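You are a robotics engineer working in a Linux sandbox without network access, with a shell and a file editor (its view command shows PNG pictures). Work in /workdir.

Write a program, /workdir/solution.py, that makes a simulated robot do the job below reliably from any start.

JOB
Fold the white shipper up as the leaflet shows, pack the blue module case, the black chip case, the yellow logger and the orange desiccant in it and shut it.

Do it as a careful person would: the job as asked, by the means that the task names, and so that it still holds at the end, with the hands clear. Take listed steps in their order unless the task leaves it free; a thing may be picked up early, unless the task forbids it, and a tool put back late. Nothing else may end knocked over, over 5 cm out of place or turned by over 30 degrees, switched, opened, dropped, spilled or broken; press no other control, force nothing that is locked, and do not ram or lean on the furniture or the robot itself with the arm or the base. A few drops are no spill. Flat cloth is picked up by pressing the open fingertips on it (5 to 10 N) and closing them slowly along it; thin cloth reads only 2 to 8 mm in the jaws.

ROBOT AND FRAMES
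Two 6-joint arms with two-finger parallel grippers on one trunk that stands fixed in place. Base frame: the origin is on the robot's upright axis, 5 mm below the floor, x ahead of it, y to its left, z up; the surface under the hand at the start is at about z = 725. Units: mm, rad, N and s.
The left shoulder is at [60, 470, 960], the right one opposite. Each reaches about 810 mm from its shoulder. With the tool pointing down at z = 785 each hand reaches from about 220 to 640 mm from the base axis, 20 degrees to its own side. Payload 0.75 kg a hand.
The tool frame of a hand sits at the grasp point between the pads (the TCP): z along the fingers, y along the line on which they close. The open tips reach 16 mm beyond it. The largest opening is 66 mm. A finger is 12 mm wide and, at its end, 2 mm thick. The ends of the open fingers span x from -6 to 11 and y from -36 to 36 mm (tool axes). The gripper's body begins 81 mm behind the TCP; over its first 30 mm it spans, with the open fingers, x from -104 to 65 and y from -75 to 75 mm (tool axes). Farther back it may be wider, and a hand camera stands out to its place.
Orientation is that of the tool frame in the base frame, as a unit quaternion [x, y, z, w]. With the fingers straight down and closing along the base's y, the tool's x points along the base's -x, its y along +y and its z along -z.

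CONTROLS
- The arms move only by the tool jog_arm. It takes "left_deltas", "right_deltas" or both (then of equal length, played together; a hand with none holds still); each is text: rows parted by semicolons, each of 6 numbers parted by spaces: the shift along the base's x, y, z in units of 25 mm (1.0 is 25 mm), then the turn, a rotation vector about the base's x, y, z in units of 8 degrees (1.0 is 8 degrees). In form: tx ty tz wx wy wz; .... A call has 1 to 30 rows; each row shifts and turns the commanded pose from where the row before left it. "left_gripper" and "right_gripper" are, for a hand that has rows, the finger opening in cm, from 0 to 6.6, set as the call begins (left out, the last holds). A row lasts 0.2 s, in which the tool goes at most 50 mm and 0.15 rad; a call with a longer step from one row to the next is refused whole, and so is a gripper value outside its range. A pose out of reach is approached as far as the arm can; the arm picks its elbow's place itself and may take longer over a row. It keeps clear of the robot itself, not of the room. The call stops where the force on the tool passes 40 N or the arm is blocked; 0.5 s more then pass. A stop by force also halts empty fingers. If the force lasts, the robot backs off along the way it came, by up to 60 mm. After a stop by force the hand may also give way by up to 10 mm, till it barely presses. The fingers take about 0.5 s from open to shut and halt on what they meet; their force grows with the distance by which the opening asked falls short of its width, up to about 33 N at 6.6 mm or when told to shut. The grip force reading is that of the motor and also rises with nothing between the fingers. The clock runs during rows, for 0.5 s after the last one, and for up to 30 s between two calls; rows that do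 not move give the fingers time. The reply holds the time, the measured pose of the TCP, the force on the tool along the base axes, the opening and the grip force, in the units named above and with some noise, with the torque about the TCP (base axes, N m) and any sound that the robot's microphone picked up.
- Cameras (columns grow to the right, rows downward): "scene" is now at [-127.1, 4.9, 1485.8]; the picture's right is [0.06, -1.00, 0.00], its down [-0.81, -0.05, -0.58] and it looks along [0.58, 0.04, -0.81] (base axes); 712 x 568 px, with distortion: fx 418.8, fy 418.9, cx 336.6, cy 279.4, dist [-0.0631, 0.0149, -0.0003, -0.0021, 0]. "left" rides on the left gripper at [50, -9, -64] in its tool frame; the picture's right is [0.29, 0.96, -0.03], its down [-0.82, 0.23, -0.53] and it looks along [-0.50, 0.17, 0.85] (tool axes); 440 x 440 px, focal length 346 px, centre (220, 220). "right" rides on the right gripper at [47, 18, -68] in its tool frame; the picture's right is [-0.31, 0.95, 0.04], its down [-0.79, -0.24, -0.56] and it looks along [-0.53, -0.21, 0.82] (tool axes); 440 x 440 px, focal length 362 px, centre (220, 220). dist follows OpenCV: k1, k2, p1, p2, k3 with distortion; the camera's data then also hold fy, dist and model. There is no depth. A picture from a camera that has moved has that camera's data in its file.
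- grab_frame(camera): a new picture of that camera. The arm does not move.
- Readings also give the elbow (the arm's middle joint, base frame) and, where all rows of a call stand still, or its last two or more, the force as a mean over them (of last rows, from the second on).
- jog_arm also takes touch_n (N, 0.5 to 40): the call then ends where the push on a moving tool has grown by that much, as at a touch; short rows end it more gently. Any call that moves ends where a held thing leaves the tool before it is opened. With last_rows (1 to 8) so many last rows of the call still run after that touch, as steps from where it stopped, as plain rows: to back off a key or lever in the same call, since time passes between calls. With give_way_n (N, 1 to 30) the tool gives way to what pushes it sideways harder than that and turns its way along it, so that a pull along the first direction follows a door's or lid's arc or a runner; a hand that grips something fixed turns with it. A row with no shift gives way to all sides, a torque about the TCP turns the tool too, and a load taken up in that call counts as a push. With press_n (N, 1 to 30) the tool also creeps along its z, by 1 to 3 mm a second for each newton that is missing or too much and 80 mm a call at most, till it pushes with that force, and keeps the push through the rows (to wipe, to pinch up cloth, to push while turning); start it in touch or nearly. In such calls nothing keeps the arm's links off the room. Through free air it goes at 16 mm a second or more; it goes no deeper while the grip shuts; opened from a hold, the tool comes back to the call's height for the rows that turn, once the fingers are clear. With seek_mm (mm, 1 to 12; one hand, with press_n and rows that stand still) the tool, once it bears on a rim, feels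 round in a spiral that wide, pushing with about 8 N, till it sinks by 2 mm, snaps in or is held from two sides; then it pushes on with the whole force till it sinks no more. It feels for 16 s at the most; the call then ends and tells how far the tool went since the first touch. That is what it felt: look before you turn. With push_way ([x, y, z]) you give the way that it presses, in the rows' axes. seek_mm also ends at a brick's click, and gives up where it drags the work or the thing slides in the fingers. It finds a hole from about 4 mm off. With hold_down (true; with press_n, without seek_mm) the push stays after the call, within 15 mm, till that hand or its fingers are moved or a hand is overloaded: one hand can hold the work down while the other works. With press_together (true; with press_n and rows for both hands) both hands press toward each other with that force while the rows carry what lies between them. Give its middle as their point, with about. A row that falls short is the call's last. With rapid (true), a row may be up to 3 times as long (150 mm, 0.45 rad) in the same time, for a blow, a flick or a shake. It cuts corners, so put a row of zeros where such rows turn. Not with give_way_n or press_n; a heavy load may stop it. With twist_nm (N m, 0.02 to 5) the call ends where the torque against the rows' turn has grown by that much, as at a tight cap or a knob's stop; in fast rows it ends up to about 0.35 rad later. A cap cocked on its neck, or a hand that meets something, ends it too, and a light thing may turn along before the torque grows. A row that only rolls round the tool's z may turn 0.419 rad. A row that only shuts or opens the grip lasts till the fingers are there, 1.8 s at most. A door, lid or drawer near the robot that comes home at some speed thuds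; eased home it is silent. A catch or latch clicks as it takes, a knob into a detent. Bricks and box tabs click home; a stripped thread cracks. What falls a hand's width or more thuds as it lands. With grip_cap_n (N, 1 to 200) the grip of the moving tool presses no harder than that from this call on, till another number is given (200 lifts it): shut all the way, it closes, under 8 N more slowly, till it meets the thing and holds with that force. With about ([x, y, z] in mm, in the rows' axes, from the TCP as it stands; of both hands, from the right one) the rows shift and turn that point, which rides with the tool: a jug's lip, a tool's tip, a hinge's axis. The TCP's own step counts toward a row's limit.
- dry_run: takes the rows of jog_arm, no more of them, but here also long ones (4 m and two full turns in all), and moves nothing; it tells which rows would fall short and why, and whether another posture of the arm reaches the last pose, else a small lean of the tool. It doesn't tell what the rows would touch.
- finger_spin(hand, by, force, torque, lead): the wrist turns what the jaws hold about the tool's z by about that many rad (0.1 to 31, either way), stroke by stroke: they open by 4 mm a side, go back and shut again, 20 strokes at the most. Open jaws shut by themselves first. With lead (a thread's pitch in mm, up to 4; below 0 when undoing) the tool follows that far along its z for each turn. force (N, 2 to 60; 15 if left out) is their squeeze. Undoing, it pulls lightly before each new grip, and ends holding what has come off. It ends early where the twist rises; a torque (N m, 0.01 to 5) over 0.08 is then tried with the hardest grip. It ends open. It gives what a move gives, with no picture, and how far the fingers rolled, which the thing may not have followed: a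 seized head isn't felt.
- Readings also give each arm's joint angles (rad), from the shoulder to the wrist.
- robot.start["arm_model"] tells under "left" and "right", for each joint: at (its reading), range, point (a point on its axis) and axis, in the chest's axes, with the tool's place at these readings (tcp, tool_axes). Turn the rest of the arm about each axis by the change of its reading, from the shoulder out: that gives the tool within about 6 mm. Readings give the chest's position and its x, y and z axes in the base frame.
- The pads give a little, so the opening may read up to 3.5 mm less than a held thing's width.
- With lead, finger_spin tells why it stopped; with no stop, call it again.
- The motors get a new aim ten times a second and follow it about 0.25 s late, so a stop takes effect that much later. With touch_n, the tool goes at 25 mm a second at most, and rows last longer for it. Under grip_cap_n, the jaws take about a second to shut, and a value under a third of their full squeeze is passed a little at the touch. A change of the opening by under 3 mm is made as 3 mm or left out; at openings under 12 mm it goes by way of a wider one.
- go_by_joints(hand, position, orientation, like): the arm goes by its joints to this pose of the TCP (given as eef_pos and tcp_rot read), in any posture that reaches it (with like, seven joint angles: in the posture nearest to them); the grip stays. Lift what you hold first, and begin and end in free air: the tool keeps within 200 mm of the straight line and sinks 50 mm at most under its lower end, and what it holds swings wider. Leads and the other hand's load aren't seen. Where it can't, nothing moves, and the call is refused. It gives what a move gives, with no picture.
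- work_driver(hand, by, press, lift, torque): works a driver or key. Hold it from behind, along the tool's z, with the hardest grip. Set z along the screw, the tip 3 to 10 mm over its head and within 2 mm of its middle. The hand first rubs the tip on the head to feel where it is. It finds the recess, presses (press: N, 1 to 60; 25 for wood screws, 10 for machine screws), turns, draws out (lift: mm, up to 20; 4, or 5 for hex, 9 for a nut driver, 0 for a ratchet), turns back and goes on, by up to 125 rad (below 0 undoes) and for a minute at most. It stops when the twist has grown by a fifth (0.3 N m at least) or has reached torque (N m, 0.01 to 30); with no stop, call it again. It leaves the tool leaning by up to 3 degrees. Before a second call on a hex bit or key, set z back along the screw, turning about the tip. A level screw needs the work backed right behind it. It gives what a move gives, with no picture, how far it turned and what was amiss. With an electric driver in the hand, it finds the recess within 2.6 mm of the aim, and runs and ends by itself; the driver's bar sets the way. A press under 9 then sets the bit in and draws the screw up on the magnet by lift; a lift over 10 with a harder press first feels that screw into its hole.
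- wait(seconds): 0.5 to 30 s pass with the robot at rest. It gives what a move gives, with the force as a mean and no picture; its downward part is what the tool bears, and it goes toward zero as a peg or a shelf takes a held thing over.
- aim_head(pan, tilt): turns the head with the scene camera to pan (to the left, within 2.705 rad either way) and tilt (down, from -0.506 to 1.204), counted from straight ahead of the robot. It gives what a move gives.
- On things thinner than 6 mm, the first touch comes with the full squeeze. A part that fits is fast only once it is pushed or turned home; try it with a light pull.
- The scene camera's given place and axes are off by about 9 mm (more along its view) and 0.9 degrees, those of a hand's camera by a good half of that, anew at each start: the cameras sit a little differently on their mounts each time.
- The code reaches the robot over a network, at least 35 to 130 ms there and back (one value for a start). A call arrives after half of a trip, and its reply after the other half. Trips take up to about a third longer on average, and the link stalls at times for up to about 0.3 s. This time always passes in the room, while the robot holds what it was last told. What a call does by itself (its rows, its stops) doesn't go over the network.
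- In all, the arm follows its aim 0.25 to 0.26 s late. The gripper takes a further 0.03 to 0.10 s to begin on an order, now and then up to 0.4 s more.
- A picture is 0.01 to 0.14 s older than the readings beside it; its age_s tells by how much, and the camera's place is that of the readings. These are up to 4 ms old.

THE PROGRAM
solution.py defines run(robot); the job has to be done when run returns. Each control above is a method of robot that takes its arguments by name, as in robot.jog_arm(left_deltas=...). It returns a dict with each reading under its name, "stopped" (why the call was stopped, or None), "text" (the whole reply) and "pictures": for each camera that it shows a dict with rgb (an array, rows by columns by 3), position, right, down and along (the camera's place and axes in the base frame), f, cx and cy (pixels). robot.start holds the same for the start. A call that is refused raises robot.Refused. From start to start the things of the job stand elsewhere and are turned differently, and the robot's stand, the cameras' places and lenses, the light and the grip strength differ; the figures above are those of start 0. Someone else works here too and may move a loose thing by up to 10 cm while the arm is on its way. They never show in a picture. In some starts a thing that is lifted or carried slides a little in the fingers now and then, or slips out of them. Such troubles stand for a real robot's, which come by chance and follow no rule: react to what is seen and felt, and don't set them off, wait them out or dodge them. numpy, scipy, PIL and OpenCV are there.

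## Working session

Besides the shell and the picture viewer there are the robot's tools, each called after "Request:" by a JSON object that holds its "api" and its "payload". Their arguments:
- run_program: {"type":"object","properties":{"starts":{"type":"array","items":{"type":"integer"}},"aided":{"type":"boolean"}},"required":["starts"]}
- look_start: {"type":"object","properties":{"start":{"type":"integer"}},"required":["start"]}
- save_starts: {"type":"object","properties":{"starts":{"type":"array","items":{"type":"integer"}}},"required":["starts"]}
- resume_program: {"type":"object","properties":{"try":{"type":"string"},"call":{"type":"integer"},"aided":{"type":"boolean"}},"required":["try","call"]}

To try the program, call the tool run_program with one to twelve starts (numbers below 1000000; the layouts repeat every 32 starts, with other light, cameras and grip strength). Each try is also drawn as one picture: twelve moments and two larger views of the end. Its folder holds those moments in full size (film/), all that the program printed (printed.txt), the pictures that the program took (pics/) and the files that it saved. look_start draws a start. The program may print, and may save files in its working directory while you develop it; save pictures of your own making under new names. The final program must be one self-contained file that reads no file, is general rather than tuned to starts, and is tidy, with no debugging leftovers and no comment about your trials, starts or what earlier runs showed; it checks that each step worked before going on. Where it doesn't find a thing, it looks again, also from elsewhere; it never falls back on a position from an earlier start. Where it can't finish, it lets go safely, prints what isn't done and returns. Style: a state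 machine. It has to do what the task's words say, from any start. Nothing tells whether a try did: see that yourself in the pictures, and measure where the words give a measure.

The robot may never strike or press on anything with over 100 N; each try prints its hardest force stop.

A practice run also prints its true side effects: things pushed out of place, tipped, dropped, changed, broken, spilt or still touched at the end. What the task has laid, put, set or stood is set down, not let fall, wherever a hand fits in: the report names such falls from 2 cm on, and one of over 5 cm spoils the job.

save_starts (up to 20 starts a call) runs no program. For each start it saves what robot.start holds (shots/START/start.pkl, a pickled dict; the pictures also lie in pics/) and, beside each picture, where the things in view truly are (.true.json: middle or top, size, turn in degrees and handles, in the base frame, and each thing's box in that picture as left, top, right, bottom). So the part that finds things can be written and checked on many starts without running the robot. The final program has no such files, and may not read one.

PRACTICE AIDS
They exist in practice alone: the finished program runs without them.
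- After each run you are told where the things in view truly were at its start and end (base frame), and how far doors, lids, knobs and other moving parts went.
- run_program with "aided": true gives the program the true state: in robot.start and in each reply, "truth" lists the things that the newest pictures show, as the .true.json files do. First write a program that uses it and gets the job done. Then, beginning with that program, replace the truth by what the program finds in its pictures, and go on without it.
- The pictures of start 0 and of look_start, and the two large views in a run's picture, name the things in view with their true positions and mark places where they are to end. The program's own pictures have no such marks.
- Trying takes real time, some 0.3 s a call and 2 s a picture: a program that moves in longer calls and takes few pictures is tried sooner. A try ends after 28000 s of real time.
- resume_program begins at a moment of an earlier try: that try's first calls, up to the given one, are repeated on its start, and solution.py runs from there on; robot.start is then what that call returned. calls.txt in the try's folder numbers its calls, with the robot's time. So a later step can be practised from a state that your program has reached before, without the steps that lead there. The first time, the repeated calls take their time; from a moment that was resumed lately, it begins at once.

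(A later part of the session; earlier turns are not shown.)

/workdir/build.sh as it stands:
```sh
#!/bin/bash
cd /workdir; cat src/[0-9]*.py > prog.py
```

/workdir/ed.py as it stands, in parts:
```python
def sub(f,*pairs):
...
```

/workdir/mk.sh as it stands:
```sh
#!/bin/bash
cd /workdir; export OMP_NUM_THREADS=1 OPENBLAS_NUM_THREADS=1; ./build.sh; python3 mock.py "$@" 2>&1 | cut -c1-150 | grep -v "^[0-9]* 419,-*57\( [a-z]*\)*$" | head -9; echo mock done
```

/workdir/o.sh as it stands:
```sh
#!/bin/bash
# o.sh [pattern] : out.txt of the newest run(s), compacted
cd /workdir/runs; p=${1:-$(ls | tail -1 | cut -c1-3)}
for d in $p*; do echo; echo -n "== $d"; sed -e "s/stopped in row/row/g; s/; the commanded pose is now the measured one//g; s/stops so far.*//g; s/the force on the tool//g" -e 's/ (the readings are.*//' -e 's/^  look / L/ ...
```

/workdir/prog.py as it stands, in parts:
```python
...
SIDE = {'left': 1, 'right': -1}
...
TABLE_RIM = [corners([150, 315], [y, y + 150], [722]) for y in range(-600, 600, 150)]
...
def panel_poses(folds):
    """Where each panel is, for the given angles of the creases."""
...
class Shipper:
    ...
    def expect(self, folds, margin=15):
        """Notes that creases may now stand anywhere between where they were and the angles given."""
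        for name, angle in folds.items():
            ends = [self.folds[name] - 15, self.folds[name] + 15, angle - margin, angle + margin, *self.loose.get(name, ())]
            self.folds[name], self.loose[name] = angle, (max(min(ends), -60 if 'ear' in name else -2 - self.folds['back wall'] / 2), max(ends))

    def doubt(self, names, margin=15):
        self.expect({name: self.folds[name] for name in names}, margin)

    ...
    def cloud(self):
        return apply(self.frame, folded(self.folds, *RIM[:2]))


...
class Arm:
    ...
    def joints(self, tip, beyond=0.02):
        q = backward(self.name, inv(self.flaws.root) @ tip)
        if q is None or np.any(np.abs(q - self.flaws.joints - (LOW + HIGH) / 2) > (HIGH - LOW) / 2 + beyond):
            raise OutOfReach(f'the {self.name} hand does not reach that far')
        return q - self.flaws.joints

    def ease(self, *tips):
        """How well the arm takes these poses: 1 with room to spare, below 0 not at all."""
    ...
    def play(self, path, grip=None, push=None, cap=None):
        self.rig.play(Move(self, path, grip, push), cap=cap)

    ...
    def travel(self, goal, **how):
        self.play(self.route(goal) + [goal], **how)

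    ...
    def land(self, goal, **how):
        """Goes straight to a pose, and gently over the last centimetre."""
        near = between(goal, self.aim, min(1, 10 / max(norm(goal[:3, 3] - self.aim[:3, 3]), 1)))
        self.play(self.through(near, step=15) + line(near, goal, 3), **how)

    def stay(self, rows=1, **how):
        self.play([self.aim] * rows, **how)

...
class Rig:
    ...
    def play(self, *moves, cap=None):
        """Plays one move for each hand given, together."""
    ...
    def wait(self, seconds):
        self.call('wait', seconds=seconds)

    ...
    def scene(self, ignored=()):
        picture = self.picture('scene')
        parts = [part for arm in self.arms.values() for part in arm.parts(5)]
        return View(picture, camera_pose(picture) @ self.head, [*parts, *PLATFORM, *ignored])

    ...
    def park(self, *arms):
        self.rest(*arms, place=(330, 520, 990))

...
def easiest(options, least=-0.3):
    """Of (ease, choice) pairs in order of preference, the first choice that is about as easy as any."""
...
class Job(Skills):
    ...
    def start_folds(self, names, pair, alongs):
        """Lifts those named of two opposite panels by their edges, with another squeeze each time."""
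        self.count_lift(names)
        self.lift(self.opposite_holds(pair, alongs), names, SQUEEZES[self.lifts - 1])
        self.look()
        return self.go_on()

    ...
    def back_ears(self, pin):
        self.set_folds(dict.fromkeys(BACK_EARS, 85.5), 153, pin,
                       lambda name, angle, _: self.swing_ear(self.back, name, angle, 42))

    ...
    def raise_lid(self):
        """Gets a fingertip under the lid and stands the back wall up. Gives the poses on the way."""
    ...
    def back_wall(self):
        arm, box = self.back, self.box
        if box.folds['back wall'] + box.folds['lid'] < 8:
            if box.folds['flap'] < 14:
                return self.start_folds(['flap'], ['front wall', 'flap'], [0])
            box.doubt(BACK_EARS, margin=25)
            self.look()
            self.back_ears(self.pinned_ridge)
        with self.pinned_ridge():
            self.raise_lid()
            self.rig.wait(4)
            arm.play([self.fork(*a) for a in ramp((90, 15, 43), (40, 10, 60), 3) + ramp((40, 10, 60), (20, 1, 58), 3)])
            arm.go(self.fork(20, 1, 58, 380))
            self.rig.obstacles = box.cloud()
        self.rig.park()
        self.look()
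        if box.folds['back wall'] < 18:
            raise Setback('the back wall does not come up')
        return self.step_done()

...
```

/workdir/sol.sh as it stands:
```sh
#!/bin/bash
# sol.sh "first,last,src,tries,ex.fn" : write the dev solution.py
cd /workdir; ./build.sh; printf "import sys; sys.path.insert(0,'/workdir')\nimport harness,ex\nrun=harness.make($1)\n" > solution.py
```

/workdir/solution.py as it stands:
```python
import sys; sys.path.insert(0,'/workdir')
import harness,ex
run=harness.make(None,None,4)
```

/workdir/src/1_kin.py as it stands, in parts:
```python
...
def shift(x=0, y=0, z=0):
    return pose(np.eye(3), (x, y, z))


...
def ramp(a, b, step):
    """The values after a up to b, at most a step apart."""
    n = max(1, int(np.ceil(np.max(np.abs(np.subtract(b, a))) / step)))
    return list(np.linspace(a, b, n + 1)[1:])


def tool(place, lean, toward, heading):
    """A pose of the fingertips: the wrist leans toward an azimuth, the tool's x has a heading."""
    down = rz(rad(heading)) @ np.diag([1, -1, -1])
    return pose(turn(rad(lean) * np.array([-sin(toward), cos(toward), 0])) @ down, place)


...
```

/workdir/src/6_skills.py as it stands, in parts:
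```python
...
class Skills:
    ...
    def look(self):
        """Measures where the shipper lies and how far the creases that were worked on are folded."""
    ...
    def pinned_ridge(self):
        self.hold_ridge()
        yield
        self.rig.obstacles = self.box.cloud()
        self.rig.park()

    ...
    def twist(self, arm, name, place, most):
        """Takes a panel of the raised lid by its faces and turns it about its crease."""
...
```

```bash
cd /workdir && cat harness.py | head -90; ls runs/123_start102 | head -30 | tr '\n' ' '; ls runs/123_start102/pics | tr '\n' ' ' | tail -c 700; diff <(sed -n '/def fork/,/def plan_slots/p' src_118/7_job.py) <(sed -n '/def fork/,/def twist_up/p' src/7_job.py)
```

```text
"""dev harness: logs estimates against the truth, pickles the state before each step"""
import sys,prog,pickle,traceback,time,os
from prog import *
np.set_printoptions(precision=1,suppress=True,linewidth=170)
ORDER=['survey','clear','square','sides','ears','front_wall','lock','back_wall','wings','flap','square','pack','shut']
ab=lambda n:''.join(w[0] for w in n.split())
class Spy:
    def __init__(s,robot,n):
        s.r=robot;s.start=robot.start;s.Refused=robot.Refused;s.n=n;s.tr={};s.now={};s.clock=0;s.log=[];s.job=None;s.out=open('out.txt','w');s.pics=0;s.peek=()
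    def say(s,*a): print(*a,file=s.out,flush=True)
    def __getattr__(s,k):
        def f(**kw):
            try: r=getattr(s.r,k)(**kw)
            except s.Refused as e: s.say('  REFUSED',str(e)[:150]);raise
            s.n+=1;s.clock=r.get('clock',s.clock);s.last=r
            if k=='grab_frame':
                s.now={t['name'].replace('white shipper','').strip():t for t in r.get('truth') or []};s.tr.update(s.now);s.pics+=1
            else:
                x=[l for l in r['text'].split('\n') if not l.startswith(('left_','right_','chest','head','clock','stops so')) and 'joints allow' not in l]
                if x: s.say('  !!',s.n,str(x)[:170])
                for a in s.job.rig.arms.values():
                    if a.name+'_deltas' in kw: s.log.append(dict(n=s.n,h=a.name,asked=backward(a.name,a.command@TIP),target=a.target,q=np.delete(r[a.name+'_joint angles'],2),drift=a.drift,push=a.push,F=r[a.name+'_ft_force'],M=r[a.name+'_moment'],w=r[a.name+'_gripper_width'],rows=kw[a.name+'_deltas'].count(';')+1,flaws=a.flaws,B=s.job.box and s.job.box.frame,where=[(f.name,f.lineno) for f in traceback.extract_stack() if f.filename.endswith('prog.py')]))
            if k=='jog_arm' and s.peek and any(f.name in s.peek for f in traceback.extract_stack()[-6:]):
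                h=s.peek[0];h={'F':s.job.front.name,'K':s.job.back.name}.get(h,h);g=s.grab_frame(camera=h);a=g['pictures'][h]['rgb']
                cv2.imwrite(f'p{s.n:03d}k.png',a[::-1,::-1,::-1] if h!='scene' else a[130:430,200:500,::-1]);s.say('  pk',s.n,*['%.0f'%s.now[tname(n,s.job.box.sense)]['now'] if tname(n,s.job.box.sense) in s.now else '-' for n in s.peek if n in NAMES])
            return r
        return f
def tname(n,sense):
    n=n.replace('far','right' if sense>0 else 'left').replace('near','left' if sense>0 else 'right').replace('wing','lid wing')
    return 'lid flap' if n=='flap' else n
def watch(spy):
    look,fi=Skills.look,prog.find_item
    def look2(j):
        loose=[n for n in NAMES if n in j.box.loose];before=pickle.loads(pickle.dumps(j.box));sc=j.rig.scene;V=[];j.rig.scene=lambda:V.append(sc()) or V[-1];share=0
        try: return look(j)
        finally:
            del j.rig.scene;b=j.box;v=V[-1];share=np.divide(*v.support(inv(v.camera)@b.frame,b.folds));t=spy.now.get('');T={n:spy.now[tname(n,b.sense)]['now'] for n in NAMES if tname(n,b.sense) in spy.now};loose+=[n for n in WINGS if n in T and n not in loose and j.state=='flap']
            if t and not hasattr(j,'bias'): j.bias=b.frame[:2,3]-t['centre'][:2]
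            u=v.pixels(apply(inv(v.camera)@b.frame,[0,50,30])).astype(int);cv2.imwrite(f'p{spy.n:03d}.png',v.rgb[max(0,u[1]-110):u[1]+100,max(0,u[0]-150):u[0]+150,::-1])
            pickle.dump((v,before,T,t,getattr(j,'bias',0)),open(f'look{spy.n:03d}.pkl','wb'))
            e=b.frame[:2,3]-t['centre'][:2]-j.bias if t else np.zeros(2);show=[n for n in NAMES if n in loose or abs(T.get(n,b.folds[n])-b.folds[n])>8]
            if loose or norm(e)>4 or share<.78: spy.say('  look',spy.n,*['%.2f'%share]*int(share<.85),*([e] if norm(e)>4 else []),*[f"{ab(n)}={b.folds[n]:.0f}"+(f"/{T[n]:.0f}" if n in T else '') for n in show])
    def fi2(v,name,floor,mid,span,scale):
        it=fi(v,name,floor,mid,span,scale);t=spy.now.get(name)
        if scale<1:
            cv2.imwrite(f'p{spy.n:03d}h.png',v.rgb[::-1,::-1,::-1]);pickle.dump((v,name,floor,mid,span,scale,t),open(f'item{spy.n:03d}.pkl','wb'))
        if it is None or scale<1 and t and (norm(it.place[:2]-t['centre'][:2])>6 or np.abs(it.size-t['size'][:2]).max()>6): spy.say('  item',spy.n,name[:5],*([None] if it is None else [it.place[:2].round()]+(['err',it.place[:2]-t['centre'][:2],round((it.yaw-t['yaw']+90)%180-90),it.size-t['size'][:2]] if t else [it.size])))
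        return it
    Skills.look,prog.find_item=look2,fi2
def make(src=None,last=None,tries=1,then=None,peek=()):
    """src='run/state' to resume; last=state before which to stop"""
    def run(robot):
        j,n=pickle.load(open(f'/workdir/runs/{src}.pkl','rb')) if src else (None,0)
        spy=Spy(robot,n);watch(spy);spy.peek=peek
        if j is None: j=Job(spy)
        spy.job=j;j.rig.robot=spy;left=[tries];j.undone=[s for s in STEPS if s in j.undone]
        for k,v in Job(spy).__dict__.items() if 'pictures' in robot.start and 'left' in robot.start['pictures'] and 'right' in robot.start['pictures'] else (): j.__dict__.setdefault(k,v)
        j.box and j.box.__dict__.setdefault('rocked',False)
        if j.state in STEPS: j.state=j.undone[0]
        for a in j.rig.arms.values():
            q=a.q
            if a.name+'_joint angles' in robot.start: a.read(robot.start)
            if np.abs(q-a.q).max()>.02: spy.say('resync',a.name);a.target=a.q;a.sync()
        def told(text):
            tb=sys.exc_info()[2];left[0]-=1
            spy.say('  SETBACK',spy.n,text.partition(': ')[2][:100],[(f.name,f.lineno) for f in traceback.extract_tb(tb)][1:4])
            for c in ('scene','left','right'): cv2.imwrite(f'p{spy.n:03d}x{c[0]}.png',j.rig.picture(c)['rgb'][...,::-1])
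        prog.print=told
        try:
            while left[0]>0:
                j.rig.robot=None;pickle.dump((j,spy.n),open(f'{spy.n}.pkl','wb'));j.rig.robot=spy;spy.say(spy.n,j.state)
                if j.state in (None,last): then and then(j,spy);break
                j.advance()
        except Exception: spy.say(traceback.format_exc()[-500:])
        pickle.dump(spy.log,open('log.pkl','wb'))
    return run
0.pkl 110.pkl 145.pkl 193.pkl 209.pkl 211.pkl 222.pkl 237.pkl 273.pkl 275.pkl 286.pkl 302.pkl 325.pkl 339.pkl 340.pkl 351.pkl 373.pkl 387.pkl 388.pkl 390.pkl 412.pkl 426.pkl 427.pkl 438.pkl 60.pkl 62.pkl 78.pkl 94.pkl calls.txt film scene.png 405_scene.json 405_scene.png 406_scene.json 406_scene.png 407_left.json 407_left.png 408_right.json 408_right.png 422_scene.json 422_scene.png 423_scene.json 423_scene.png 425_scene.json 425_scene.png 427_scene.json 427_scene.png 433_scene.json 433_scene.png 444_scene.json 444_scene.png 445_scene.json 445_scene.png 446_left.json 446_left.png 447_right.json 447_right.png 461_scene.json 461_scene.png 462_scene.json 462_scene.png 464_scene.json 464_scene.png 466_scene.json 466_scene.png 473_scene.json 473_scene.png 475_scene.json 475_scene.png 481_scene.json 481_scene.png 492_scene.json 492_scene.png 493_scene.json 493_scene.png 494_left.json 494_left.png 495_right.json 495_right.png 8,13c8,11
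<         start = (max(5, wall + 0.77 * lid - 5), 1, np.interp(wall, (5, 30), (55, 60)))
<         way = [self.fork(*start, 370), self.fork(*start)]
<         self.back.travel(shift(z=70) @ way[0], grip=OPEN)
<         self.back.land(way[0])
<         middle = (max(40, start[0]), 10, 60)
<         way = line(*way, 15) + [self.fork(*a) for a in ramp(start, middle, 3) + ramp(middle, (90, 15, 43), 2.5)]
---
>         start = (max(0.6, wall + 0.77 * lid - 5), 0, np.interp(wall, (0, 30), (52, 60)))
>         under, middle = (max(20, start[0]), 1, 59), (max(40, start[0]), 10, 60)
>         self.back.travel(shift(z=70) @ self.fork(*start, 370), grip=OPEN)
>         self.back.land(self.fork(*start, 370))
15,16c13,14
<         self.back.play(way)
<         return [self.fork(*start, 370)] + way
---
>         self.back.play(self.back.through(self.fork(*start, 320), self.fork(*under, 316), self.fork(*under), step=10)
>                        + [self.fork(*a) for a in ramp(under, middle, 3) + ramp(middle, (90, 15, 43), 2.5)])
20,28c18,21
< 
<         def flap(angle, y=328, x=None):
<             poses = panel_poses({'back wall': 0.8 * angle, 'lid': 0.2 * angle, 'flap': box.folds['flap']})
<             place = [along if x is None else x, y, CARD / 2]
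<             return box.put(poses['flap'] @ pose([[-1, 0, 0], [0, 0, -1], [0, -1, 0]], place))
< 
<         flat = box.folds['back wall'] + box.folds['lid'] < 8
<         if flat:
<             box.expect({name: box.folds[name] for name in BACK_EARS}, margin=25)
---
>         if box.folds['back wall'] + box.folds['lid'] < 8:
>             if box.folds['flap'] < 14:
>                 return self.start_folds(['flap'], ['front wall', 'flap'], [0])
>             box.doubt(BACK_EARS, margin=25)
30,39c23,25
<             self.back_ears(self.hold_ridge)
<         self.hold_ridge()
<         if flat:
<             most, along = easiest((arm.ease(flap(0, 390, x), flap(angle, x=x), flap(30, 380, x)), (angle, x))
<                                   for angle in (57, 54, 51) for x in (0, -25, -50))
<             arm.travel(flap(0, 390), grip=30)
<             arm.land(flap(0))
<             arm.stay(grip=0, cap=12)
<             box.expect({'back wall': 6, 'lid': 6})
<             arm.play([flap(angle) for angle in range(0, most + 1, 3)])
---
>             self.back_ears(self.pinned_ridge)
>         with self.pinned_ridge():
>             self.raise_lid()
41,50c27,29
<             arm.play([flap(angle) for angle in ramp(most, 30, 5)])
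<             arm.stay(grip=50)
<             arm.go(flap(30, 380), cap=FULL_GRIP)
<             self.rig.park(arm)
<             self.look()
<         self.raise_lid()
<         self.rig.wait(4)
<         arm.play([self.fork(*a) for a in ramp((90, 15, 43), (40, 10, 60), 3) + ramp((40, 10, 60), (20, 1, 58), 3)])
<         arm.go(self.fork(20, 1, 58, 380))
<         self.rig.obstacles = box.cloud()
---
>             arm.play([self.fork(*a) for a in ramp((90, 15, 43), (40, 10, 60), 3) + ramp((40, 10, 60), (20, 1, 58), 3)])
>             arm.go(self.fork(20, 1, 58, 380))
>             self.rig.obstacles = box.cloud()
55d33
<         self.place = box.square_at(*PACKING_PLACE)
58c36
<     def plan_slots(self):
---
>     def twist_up(self, grips, most):
```

```bash
cd /workdir && for s in 100 102 105 108 109 103 110 99; do echo "== $s"; awk '/ears/&&!f{f=1} f' runs/123_start$s/out.txt | grep -v '!!' | awk '/SETBACK.*back wall|wings/{exit} {print}' | grep "be=\|bw=\| f=" | cut -c1-150; done
```

```text
== 100
  look 191 fs=80 fbe=89 ns=86/81 nbe=89
  look 303 wt=90/81 f=29/32
  look 304 wt=90/81 fbe=81 nbe=87
  look 322 fs=89 fbe=99
  look 341 bw=4 l=30
== 102
  look 193 fs=78 fbe=90 ns=85/81 nbe=90
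  look 302 f=33/38
  look 303 fbe=88 nbe=88
  look 322 bw=-0 l=34
== 105
  look 180 fs=80 fbe=90 ns=86/82 nbe=89
  look 294 f=27/33
  look 295 fbe=89 nbe=86
  look 314 0.83 bw=3 l=29
== 108
  look 192 fs=81 fbe=86 ns=85/81 nbe=90
  look 290 f=22/27
  look 291 fbe=84 nbe=87
  look 309 fs=89 fbe=102
  look 328 bw=1 l=35
== 109
  look 270 fs=81 fbe=89 ns=85/82 nbe=86
  look 365 f=31/37
  look 366 fbe=87 nbe=85
  look 384 ns=94 nbe=89
  look 403 0.77 bw=2 l=27
== 103
  look 264 fs=79 fbe=90 ns=85/82 nbe=88
  look 378 f=22/25
  look 379 fbe=88 nbe=86
  look 398 bw=30 l=1
== 110
  look 271 fs=79 fbe=86 ns=87/83 nbe=88
  look 384 f=20/25
  look 385 fbe=84 nbe=86
  look 403 fs=90 fbe=99
  look 422 bw=31 l=1
== 99
  look 286 fs=80 fbe=88 ns=87/83 nbe=86
  look 400 f=22/27
  look 401 fbe=89 nbe=84
  look 419 ns=94 nbe=92
  look 438 bw=30 l=1
```

```bash
cd /workdir && export OMP_NUM_THREADS=1 OPENBLAS_NUM_THREADS=1; grep -n "^def ramp" -A6 src/1_kin.py; python3 - <<'E'
from ed import sub
sub(6,("    def twist(self","    def swing_ear"),'''    def lead(self, arm, name, place, *stages):
        """Takes a panel of the lid by its faces at one set of folds, leads it to a second and lets go at a third."""
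        box = self.box
        start, most, rest = ([stage.get(crease, box.folds[crease]) for crease in NAMES] for stage in stages)

        def slewed(slew, angles, gap=0):
            folds = dict(zip(NAMES, angles))
            folds['back wall'] = min(folds['back wall'], 138 - folds['lid'] - folds['flap'])
            grip = tool([*place, CARD / 2], 90, 90 + slew, 180 + slew)
            return box.put(panel_poses(folds)[name] @ grip @ shift(z=-gap))

        ways = [partial(slewed, slew) for slew in (0, 8, -8, 16, -16)]
        at = easiest((arm.ease(way(start, 65), way(rest, 65), *map(way, ramp(start, most, 14))), way) for way in ways)
        arm.travel(at(start, 65), grip=46)
        arm.land(at(start))
        arm.stay(2, grip=0)
        box.expect(stages[2], margin=30)
        box.doubt(LID, margin=30)
        arm.play([at(angles) for angles in ramp(start, most, 7 if name in stages[1] else 3)])
        self.rig.wait(DWELL)
        arm.play([at(angles) for angles in ramp(most, rest, 6)])
        arm.stay(grip=30)
        arm.go(at(rest, 65), step=12)

''')
sub(7,"self.twist(self.back, name, place, most)","self.lead(self.back, name, place, {}, {name: most}, {name: most - 62})",
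("    def back_wall(self)","            self.raise_lid()\n            self.rig.wait(4)"),'''    def back_wall(self):
        """Pulls the back wall half up by the flap, as the lid's crease would yield to a push, and then stands it up."""
        arm, box = self.back, self.box
        slope = box.folds['back wall'] + box.folds['lid']
        if slope < 8:
            if box.folds['flap'] < 19 - self.lifts:
                return self.start_folds(['flap'], ['front wall', 'flap'], [0])
            box.doubt(BACK_EARS, margin=25)
            self.look()
            self.back_ears(self.pinned_ridge)
        with self.pinned_ridge():
            box.expect({'flap': max(box.folds['flap'], 43 - slope)})
            self.lead(arm, 'flap', (0, 324), {}, {'back wall': 52, 'lid': 10}, {'back wall': 22, 'lid': 4})
            box.expect({'back wall': 8, 'lid': 4, 'flap': 28})
            self.rig.obstacles = box.cloud()
            self.rig.park(arm)
            self.look()
''')
E
./mk.sh 32 36 41 96 103 10; ./sol.sh "'123_start102/302','pack',2"; ls runs/123_start10{0,5,8,9}/*.pkl | grep -v "look\|item\|log" | tr '\n' ' ' | sed 's/runs.123_start//g' | cut -c1-900
```

```text
93:def ramp(a, b, step):
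94-    """The values after a up to b, at most a step apart."""
95-    n = max(1, int(np.ceil(np.max(np.abs(np.subtract(b, a))) / step)))
96-    return list(np.linspace(a, b, n + 1)[1:])
97-
98-
99-def tool(place, lean, toward, heading):
mock done
100/0.pkl 100/106.pkl 100/143.pkl 100/191.pkl 100/207.pkl 100/223.pkl 100/238.pkl 100/274.pkl 100/276.pkl 100/287.pkl 100/303.pkl 100/344.pkl 100/358.pkl 100/359.pkl 100/361.pkl 100/383.pkl 100/397.pkl 100/398.pkl 100/409.pkl 100/431.pkl 100/445.pkl 100/446.pkl 100/466.pkl 100/59.pkl 100/74.pkl 100/90.pkl 105/0.pkl 105/132.pkl 105/180.pkl 105/196.pkl 105/212.pkl 105/227.pkl 105/265.pkl 105/267.pkl 105/278.pkl 105/294.pkl 105/317.pkl 105/331.pkl 105/332.pkl 105/352.pkl 105/374.pkl 105/388.pkl 105/389.pkl 105/400.pkl 105/422.pkl 105/436.pkl 105/437.pkl 105/448.pkl 105/60.pkl 105/62.pkl 105/78.pkl 105/94.pkl 108/0.pkl 108/106.pkl 108/144.pkl 108/192.pkl 108/208.pkl 108/223.pkl 108/261.pkl 108/263.pkl 108/274.pkl 108/290.pkl 108/331.pkl 108/345.pkl 108/346.pkl 108/357.pkl 108/379.pkl 108/393.pkl 108/394.pkl 108/405.pkl 108/427.pkl 108/441.pkl 108/442.pkl 108/453.pkl 108/59.pkl 108/74.pkl 108
```

Request:
{"api": "resume_program", "payload": {"try": "123_start102", "call": 302, "aided": true}}

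```text
start 102: the program ran to its end; ended at 1095 s after 116 calls; force stops 0; side effects: none; picture: runs/124_start102/film.png
truly, at the start (base frame, mm): white shipper middle [429.0, -38.0, 723.0], turned -7.0 degrees; blue module case middle [392.0, -317.0, 730.0], turned -166.0 degrees; white shipper inside top [429.0, -36.0, 724.0], turned -7.0 degrees; black chip case middle [481.0, -437.0, 731.0], turned -106.0 degrees; yellow logger middle [481.0, 470.0, 730.0], turned 26.0 degrees; orange desiccant middle [434.0, 357.0, 730.0], turned 120.0 degrees; white shipper back wall middle [442.0, 73.0, 723.0], turned to -0.0 degrees (shut 90.0, open 0.0); white shipper lid middle [455.0, 178.0, 723.0], turned to 0.0 degrees (shut 90.0, open 0.0); white shipper left back ear middle [317.0, 87.0, 723.0], turned to 0.0 degrees (shut 90.0, open 0.0); white shipper left lid wing middle [340.0, 195.0, 723.0], turned to 0.0 degrees (shut 90.0, open 0.0); white shipper lid flap middle [467.0, 279.0, 723.0], turned to 0.0 degrees (shut 90.0, open 0.0); white shipper left side middle [304.0, -23.0, 723.0], turned to 0.0 degrees (shut 90.0, open 0.0); white shipper right lid wing middle [571.0, 167.0, 723.0], turned to 0.0 degrees (shut 90.0, open 0.0); white shipper right back ear middle [567.0, 57.0, 723.0], turned to 0.0 degrees (shut 90.0, open 0.0); white shipper right side middle [554.0, -53.0, 723.0], turned to 0.0 degrees (shut 90.0, open 0.0); white shipper left front ear middle [290.0, -134.0, 723.0], turned to -0.0 degrees (shut 90.0, open 0.0)
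truly, at the end (base frame, mm): white shipper middle [396.0, 2.0, 723.0], turned 2.0 degrees; blue module case middle [392.0, -317.0, 730.0], turned -166.0 degrees; white shipper inside top [396.0, 4.0, 724.0], turned 2.0 degrees; black chip case middle [481.0, -437.0, 731.0], turned -106.0 degrees; yellow logger middle [481.0, 470.0, 730.0], turned 26.0 degrees; orange desiccant middle [434.0, 357.0, 730.0], turned 120.0 degrees; white shipper lid flap middle [386.0, 288.0, 822.0], turned to 60.8 degrees (shut 90.0, open 0.0); white shipper left lid wing middle [292.0, 202.0, 791.0], turned to 89.1 degrees (shut 90.0, open 0.0); white shipper lid middle [389.0, 210.0, 772.0], turned to -2.2 degrees (shut 90.0, open 0.0); white shipper right lid wing middle [486.0, 209.0, 791.0], turned to 89.6 degrees (shut 90.0, open 0.0); white shipper back wall middle [392.0, 112.0, 733.0], turned to 23.8 degrees (shut 90.0, open 0.0); white shipper wall top middle [399.0, -81.0, 772.0], turned to 91.8 degrees (shut 90.0, open 0.0); white shipper left back ear middle [319.0, 84.0, 747.0], turned to 88.5 degrees (shut 90.0, open 0.0); white shipper front wall middle [399.0, -84.0, 747.0], turned to 89.4 degrees (shut 90.0, open 0.0); white shipper inner wall middle [399.0, -77.0, 747.0], turned to 87.3 degrees (shut 90.0, open 0.0); white shipper right back ear middle [467.0, 89.0, 747.0], turned to 88.5 degrees (shut 90.0, open 0.0)
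truly, parts that move: white shipper back wall turns from 90 (shut) to 0 (open) degrees: -0 at the start, -0.3 to 43.2 on the way, 23.8 at the end; white shipper lid turns from 90 (shut) to 0 (open) degrees: 0 at the start, -21.2 to 34.2 on the way, -2.2 at the end; white shipper left back ear turns from 90 (shut) to 0 (open) degrees: 0 at the start, -27.9 to 149.5 on the way, 88.5 at the end; white shipper left lid wing turns from 90 (shut) to 0 (open) degrees: 0 at the start, 0 to 149.5 on the way, 89.1 at the end; white shipper lid flap turns from 90 (shut) to 0 (open) degrees: 0 at the start, -15.6 to 121.7 on the way, 60.8 at the end; white shipper left side turns from 90 (shut) to 0 (open) degrees: 0 at the start, 0 to 146.8 on the way, 89.6 at the end; white shipper right lid wing turns from 90 (shut) to 0 (open) degrees: 0 at the start, 0 to 149.5 on the way, 89.6 at the end; white shipper right back ear turns from 90 (shut) to 0 (open) degrees: 0 at the start, -16.9 to 149.5 on the way, 88.5 at the end
```

```bash
cd /workdir && ./o.sh | cut -c1-200; head -12 runs/123_start99/out.txt | cut -c1-200; grep -A3 -B3 "SETBACK 210" runs/123_start103/out.txt | cut -c1-200; cat sv.py
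```

```text
== 124_start102
302 back_wall: | L303 fbe=88 nbe=88 | L321 bw=17/20 l=2/-0 f=35 | L332 bw=23 l=8
332 wings: | L359 bw=27 l=-4 f=-3/-4 fw=42 nw=46
359 wings: | L388 bw=22 l=1 f=3/0 fw=86 nw=97
388 flap: | L407 bw=20 l=2 f=60/61
407 flap:
407 clear:
407 square: | L418 ns=93
418 pack:
0 survey
  SETBACK 60 the pictures of the blank do not agree [('survey', 1564)]
63 recover
76 survey
143 clear
171 square
187 sides
  look 203 fs=17 ns=24/24
203 sides
  look 238 fs=85 ffe=-9/-8 fbe=-7 ns=92/87 nfe=-13/-13 nbe=-13
238 sides
238 ears
180 sides
180 ears
  look 203 fs=82 ffe=75/78 ns=86/83 nfe=75/79
  SETBACK 210 the left hand does not reach that far [('ears', 1683), ('back_ears', 1677), ('set_folds', 1646)]
213 recover
227 clear
228 square
#!/usr/bin/env python3
"""sv.py rundir...: re-run the first survey offline from the saved pictures"""
import sys,json,glob,os
os.environ['OMP_NUM_THREADS']=os.environ['OPENBLAS_NUM_THREADS']='1'
from prog import *
import pickle
def pic(f):
    p=json.load(open(f[:-4]+'.json'));p['rgb']=cv2.imread(f)[...,::-1].copy();return p
def load(d):
    j=pickle.load(open(d+'/0.pkl','rb'))[0];r=j.rig;F=[f for f in sorted(glob.glob(d+'/pics/*.png')) if '/000_' not in f][:25]
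    r.picture=lambda c:pic(F.pop(0))
    for a in r.arms.values(): a.q=a.joints(tool([330,520*SIDE[a.name],990],0,0,150*SIDE[a.name]))
    scene=r.scene();frame=find_blank(scene);S=[]
    for n,a in r.arms.items():
        for k in range(12): v=a.view(slack=5);S.append(Sight(n,a.q,v,find_camera(v,frame)))
    return r,scene,frame,S
def one(d):
    r,scene,frame,S=load(d)
    fi={n:find_fingers([s.view for s in S if s.name==n],a.mount) for n,a in r.arms.items()}
    fl,head,fr,ok=calibrate(scene,[s for s in S if s.camera is not None],{n:a.mount for n,a in r.arms.items()},fi,frame)
    return ' '.join(map(str,[d[5:],frame[:2,3].round(),''.join('-x'[s.camera is not None] for s in S),ok,fr[:3,3].round(),*[deg(f.joints).round().astype(int) for f in fl.values()]]))
if __name__=='__main__':
    for d in sys.argv[1:]: print(one(d),flush=True)
```

```bash
cd /workdir && ./sol.sh "'123_start102/302','flap',1,None,('scene','lead','raise_lid','back_wall','back wall','lid','flap','far back ear','near back ear')"
```

```text
(no output)
```

Request:
{"api": "resume_program", "payload": {"try": "123_start102", "call": 302, "aided": true}}

```text
start 102: the program ran to its end; ended at 1078 s after 134 calls; force stops 0; side effects: none; picture: runs/125_start102/film.png
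truly, at the start (base frame, mm): white shipper middle [429.0, -38.0, 723.0], turned -7.0 degrees; blue module case middle [392.0, -317.0, 730.0], turned -166.0 degrees; white shipper inside top [429.0, -36.0, 724.0], turned -7.0 degrees; black chip case middle [481.0, -437.0, 731.0], turned -106.0 degrees; yellow logger middle [481.0, 470.0, 730.0], turned 26.0 degrees; orange desiccant middle [434.0, 357.0, 730.0], turned 120.0 degrees; white shipper back wall middle [442.0, 73.0, 723.0], turned to -0.0 degrees (shut 90.0, open 0.0); white shipper lid middle [455.0, 178.0, 723.0], turned to 0.0 degrees (shut 90.0, open 0.0); white shipper left back ear middle [317.0, 87.0, 723.0], turned to 0.0 degrees (shut 90.0, open 0.0); white shipper left lid wing middle [340.0, 195.0, 723.0], turned to 0.0 degrees (shut 90.0, open 0.0); white shipper lid flap middle [467.0, 279.0, 723.0], turned to 0.0 degrees (shut 90.0, open 0.0); white shipper left side middle [304.0, -23.0, 723.0], turned to 0.0 degrees (shut 90.0, open 0.0); white shipper right lid wing middle [571.0, 167.0, 723.0], turned to 0.0 degrees (shut 90.0, open 0.0); white shipper right back ear middle [567.0, 57.0, 723.0], turned to 0.0 degrees (shut 90.0, open 0.0); white shipper right side middle [554.0, -53.0, 723.0], turned to 0.0 degrees (shut 90.0, open 0.0); white shipper left front ear middle [290.0, -134.0, 723.0], turned to -0.0 degrees (shut 90.0, open 0.0)
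truly, at the end (base frame, mm): white shipper middle [422.0, -90.0, 723.0], turned -2.0 degrees; blue module case middle [392.0, -317.0, 730.0], turned -166.0 degrees; white shipper inside top [422.0, -88.0, 724.0], turned -2.0 degrees; black chip case middle [481.0, -437.0, 731.0], turned -106.0 degrees; yellow logger middle [481.0, 470.0, 730.0], turned 26.0 degrees; orange desiccant middle [434.0, 357.0, 730.0], turned 120.0 degrees; white shipper lid flap middle [434.0, 210.0, 813.0], turned to 0.0 degrees (shut 90.0, open 0.0); white shipper wall top middle [419.0, -174.0, 772.0], turned to 92.1 degrees (shut 90.0, open 0.0); white shipper front wall middle [419.0, -177.0, 747.0], turned to 89.4 degrees (shut 90.0, open 0.0); white shipper inner wall middle [419.0, -170.0, 747.0], turned to 87.1 degrees (shut 90.0, open 0.0)
truly, parts that move: white shipper back wall turns from 90 (shut) to 0 (open) degrees: -0 at the start, -0 to 74.4 on the way, 24.4 at the end; white shipper lid turns from 90 (shut) to 0 (open) degrees: 0 at the start, -18.8 to 33.6 on the way, -2 at the end; white shipper left back ear turns from 90 (shut) to 0 (open) degrees: 0 at the start, 0 to 88.6 on the way, 88.5 at the end; white shipper left lid wing turns from 90 (shut) to 0 (open) degrees: 0 at the start, -0.2 to 151.6 on the way, 90.7 at the end; white shipper lid flap turns from 90 (shut) to 0 (open) degrees: 0 at the start, -16.4 to 44.2 on the way, 0 at the end; white shipper left side turns from 90 (shut) to 0 (open) degrees: 0 at the start, 0 to 89.5 on the way, 89.5 at the end; white shipper right lid wing turns from 90 (shut) to 0 (open) degrees: 0 at the start, 0 to 155.5 on the way, 92.7 at the end; white shipper right back ear turns from 90 (shut) to 0 (open) degrees: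 0 at the start, 0 to 168.6 on the way, 100.4 at the end
```

```bash
cd /workdir && ./o.sh | cut -c1-1200
```

```text
== 125_start102
302 back_wall: | L303 fbe=83 nbe=88 | L321 fs=89 fbe=100 |  pk 331 -0 0 38 101 89 |  pk 333 - 0 38 101 - |  pk 335 - 0 42 101 - |  pk 337 - 14 42 101 - |  pk 340 - 1 44 101 - |  pk 342 - 0 38 101 - |  pk 344 20 -0 38 101 89 |  pk 346 20 -0 - 101 89 | L347 bw=19/20 l=1/-0 f=36 |  pk 349 20 -0 38 101 89 |  pk 351 - -0 38 101 89 |  pk 353 - 32 38 101 - |  pk 355 - 34 38 - - |  pk 358 - 11 38 101 - |  pk 360 23 9 35 101 - | L364 bw=24 l=7
364 wings: |  pk 374 - 9 35 101 88 |  pk 376 - 9 35 101 88 |  pk 378 - 8 35 101 88 |  pk 380 19 12 -1 101 - |  pk 383 - 8 9 101 88 |  pk 385 - 8 9 101 88 |  pk 387 - 8 9 101 88 |  pk 389 - 8 9 101 88 |  pk 391 - 8 9 101 88 |  pk 393 - 9 9 101 88 |  pk 395 - -18 -16 101 88 |  pk 398 - -6 -4 101 88 |  pk 400 29 -5 -4 101 - |  pk 402 29 -5 -4 101 - | L406 bw=27 l=-4 f=-4/-4 fw=41 nw=47
406 wings: | L436 bw=22 l=1 f=2/0 fw=90 nw=98
436 flap:
```

```bash
cd /workdir && python3 - <<'E'
from ed import sub
sub(7,"box.folds['back wall'] < 18","box.folds['back wall'] < 16")
sub('/workdir/sv.py',"[:25]","[:26]","    return r,scene,frame,S","    for a in r.arms.values(): a.q=a.joints(tool([330,520*SIDE[a.name],990],0,0,150*SIDE[a.name]))\n    return r,r.scene(TABLE_RIM),frame,S")
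E
./sol.sh "'123_start102/302',None,2"; ./sv.py runs/123_start99 runs/123_start108; sed -n '/^def find_camera/,/^def find_fingers/p;/^def calibrate/,/^Item/p' src/3_vision.py | head -90
```

```text
123_start99 [390. -72.] --xxxxx-----x--x--xxxxxx Counter({'right': 8, 'left': 5, 'scene': 1}) [372. -70. 728.] [-1  0 -1  2  2  1] [ 1  0  0  0 -1 -1]
123_start108 [378. -90.] xxxxxxxxx--xxxxxxxx-xxxx Counter({'right': 11, 'left': 10, 'scene': 1}) [388. -85. 722.] [ 0  0  0 -2  1 -3] [ 0  0 -1 -1  0 -2]
def find_camera(view, frame):
    """The pose of a hand's camera, from the flat blank's outline in its picture, or None."""
    seen = inv(view.camera) @ frame
    edges = view.edges(seen, {})
    grid = corners(around(0.21, 0.015), around(0.21, 0.015), around(0.18, 0.03))
    turns = np.tile(np.eye(4), (len(grid), 1, 1))
    turns[:, :3, :3] = turn(grid)
    seen = settle(view, view.best(turns @ seen, edges, 7), edges, np.repeat([20, 0.06], 3), (14, 8, 4, 2))
    found, shown = view.support(seen, {})
    return frame @ inv(seen) if found > max(50, 0.6 * shown) else None


def find_fingers(views, mount):
def calibrate(scene, sights, mounts, fingers, frame):
    """The arms' flaws, the scene camera's error and the blank's frame that best explain all the pictures.

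    Also gives how many pictures of each camera agree with them.
    """
    each = np.r_[2, 2, 2, 0.007, 0.007, [0.05] * 6, MOUNT_SPREAD]
    spread = np.r_[each, each, HEAD_SPREAD, 30, 30, 10, 0.03]

    def errors(x):
        *arms, head, blank = np.split(x * spread, [17, 34, 40])
        flaws = {name: Flaws(shift(*shoulder(name)) @ nudge(np.r_[e[:5], 0]) @ shift(*-shoulder(name)),
                             e[5:11], nudge(e[11:])) for name, e in zip(SIDE, arms)}
        return flaws, nudge(head), frame @ pose(rz(blank[3]), blank[:3])

    def seen(x):
        flaws, head, blank = errors(x)
        seats = {name: mounts[name] @ flaws[name].seat for name in SIDE}
        cameras = [flaws[s.name].root @ forward(s.name, s.q + flaws[s.name].joints) @ seats[s.name] for s in sights]
        return [inv(camera) @ blank for camera in cameras + [scene.camera @ head]] + list(map(inv, seats.values()))

    def gaps(x):
        poses = seen(x)
        steps = [a @ inv(b) for a, b in zip(poses, alone)]
        return np.concatenate([np.r_[step[:3, 3] / 3, turn_between(np.eye(3), step) / 0.01] for step in steps]
                              + [fingers[name](s) for name, s in zip(SIDE, poses[-2:])])

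    views = [s.view for s in sights] + [scene]
    alone = [inv(s.camera) @ frame for s in sights] + [settle_scene(scene, frame)]
    x = least_squares(lambda x: np.r_[gaps(x), x], 0 * spread, loss='soft_l1', ftol=1e-3).x
    for reach in (8, 4, 2):
        misfits = [view.misfit(s, view.edges(s, {}), reach) for view, s in zip(views, seen(x))]
        misfits += [fingers[name] for name in SIDE]
        x = solve(lambda x: np.concatenate([f(s) for f, s in zip(misfits, seen(x))]), x, reach / 3)
    supports = [view.support(s, {}, reach=2.5) for view, s in zip(views, seen(x))]
    names = [s.name for s in sights] + ['scene']
    return *errors(x), Counter(name for name, (found, shown) in zip(names, supports) if found > 0.6 * shown)


ITEMS = {'blue module case': (100, 38), 'black chip case': (58, 48),
         'yellow logger': (77, 41), 'orange desiccant': (48, 48)}
BLUE, BLACK, YELLOW, ORANGE = ITEMS
ITEM_HEIGHT = 17.5
Item = namedtuple('Item', 'name place yaw size')/workdir/./sv.py:10: DeprecationWarning: Pickle, copy, and deepcopy support will be removed from itertools in Python 3.14.
  j=pickle.load(open(d+'/0.pkl','rb'))[0];r=j.rig;F=[f for f in sorted(glob.glob(d+'/pics/*.png')) if '/000_' not in f][:26]
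```

Request:
{"api": "resume_program", "payload": {"try": "123_start102", "call": 302, "aided": true}}

```text
start 102: the program ran to its end; ended at 1363 s after 221 calls; force stops 0; side effects: none; picture: runs/126_start102/film.png
truly, at the start (base frame, mm): white shipper middle [429.0, -38.0, 723.0], turned -7.0 degrees; blue module case middle [392.0, -317.0, 730.0], turned -166.0 degrees; white shipper inside top [429.0, -36.0, 724.0], turned -7.0 degrees; black chip case middle [481.0, -437.0, 731.0], turned -106.0 degrees; yellow logger middle [481.0, 470.0, 730.0], turned 26.0 degrees; orange desiccant middle [434.0, 357.0, 730.0], turned 120.0 degrees; white shipper back wall middle [442.0, 73.0, 723.0], turned to -0.0 degrees (shut 90.0, open 0.0); white shipper lid middle [455.0, 178.0, 723.0], turned to 0.0 degrees (shut 90.0, open 0.0); white shipper left back ear middle [317.0, 87.0, 723.0], turned to 0.0 degrees (shut 90.0, open 0.0); white shipper left lid wing middle [340.0, 195.0, 723.0], turned to 0.0 degrees (shut 90.0, open 0.0); white shipper lid flap middle [467.0, 279.0, 723.0], turned to 0.0 degrees (shut 90.0, open 0.0); white shipper left side middle [304.0, -23.0, 723.0], turned to 0.0 degrees (shut 90.0, open 0.0); white shipper right lid wing middle [571.0, 167.0, 723.0], turned to 0.0 degrees (shut 90.0, open 0.0); white shipper right back ear middle [567.0, 57.0, 723.0], turned to 0.0 degrees (shut 90.0, open 0.0); white shipper right side middle [554.0, -53.0, 723.0], turned to 0.0 degrees (shut 90.0, open 0.0); white shipper left front ear middle [290.0, -134.0, 723.0], turned to -0.0 degrees (shut 90.0, open 0.0)
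truly, at the end (base frame, mm): yellow logger middle [427.0, 35.0, 733.0], turned -179.0 degrees
truly, parts that move: white shipper back wall turns from 90 (shut) to 0 (open) degrees: -0 at the start, -0 to 90.5 on the way, 88.4 at the end; white shipper lid turns from 90 (shut) to 0 (open) degrees: 0 at the start, -14.2 to 94 on the way, 94 at the end; white shipper left back ear turns from 90 (shut) to 0 (open) degrees: 0 at the start, 0 to 90.1 on the way, 89.5 at the end; white shipper left lid wing turns from 90 (shut) to 0 (open) degrees: 0 at the start, 0 to 151.1 on the way, 90 at the end; white shipper lid flap turns from 90 (shut) to 0 (open) degrees: 0 at the start, -17.8 to 120.6 on the way, 85.9 at the end; white shipper left side turns from 90 (shut) to 0 (open) degrees: 0 at the start, 0 to 89.6 on the way, 89.6 at the end; white shipper right lid wing turns from 90 (shut) to 0 (open) degrees: 0 at the start, 0 to 155.2 on the way, 92.5 at the end; white shipper right back ear turns from 90 (shut) to 0 (open) degrees: 0 at the start, 0 to 168.1 on the way, 96.1 at the end
```

```bash
cd /workdir && ./o.sh | cut -c1-200
```

```text
== 126_start102
302 back_wall: | L303 fbe=83 nbe=88 | L321 fs=89 fbe=100 | L339 bw=19/20 l=1/-0 f=36 | L350 bw=23 l=8
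350 wings: | L378 bw=30 l=-4 f=-4/-4 fw=42 nw=47
378 wings: | L406 bw=24 l=1 f=1/0 fw=90 nw=98
406 flap: | L408 nw=98/90 | L414 nw=98/90 | L426 bw=22 l=2 f=59/60
426 flap:
426 clear:
426 square: | L437 ns=94
437 pack:
495 shut:
523 None:
```

```bash
cd /workdir && ./sol.sh "None,None,4"; cat solution.py; rm -rf src_126; cp -r src src_126
```

```text
import sys; sys.path.insert(0,'/workdir')
import harness,ex
run=harness.make(None,None,4)
```

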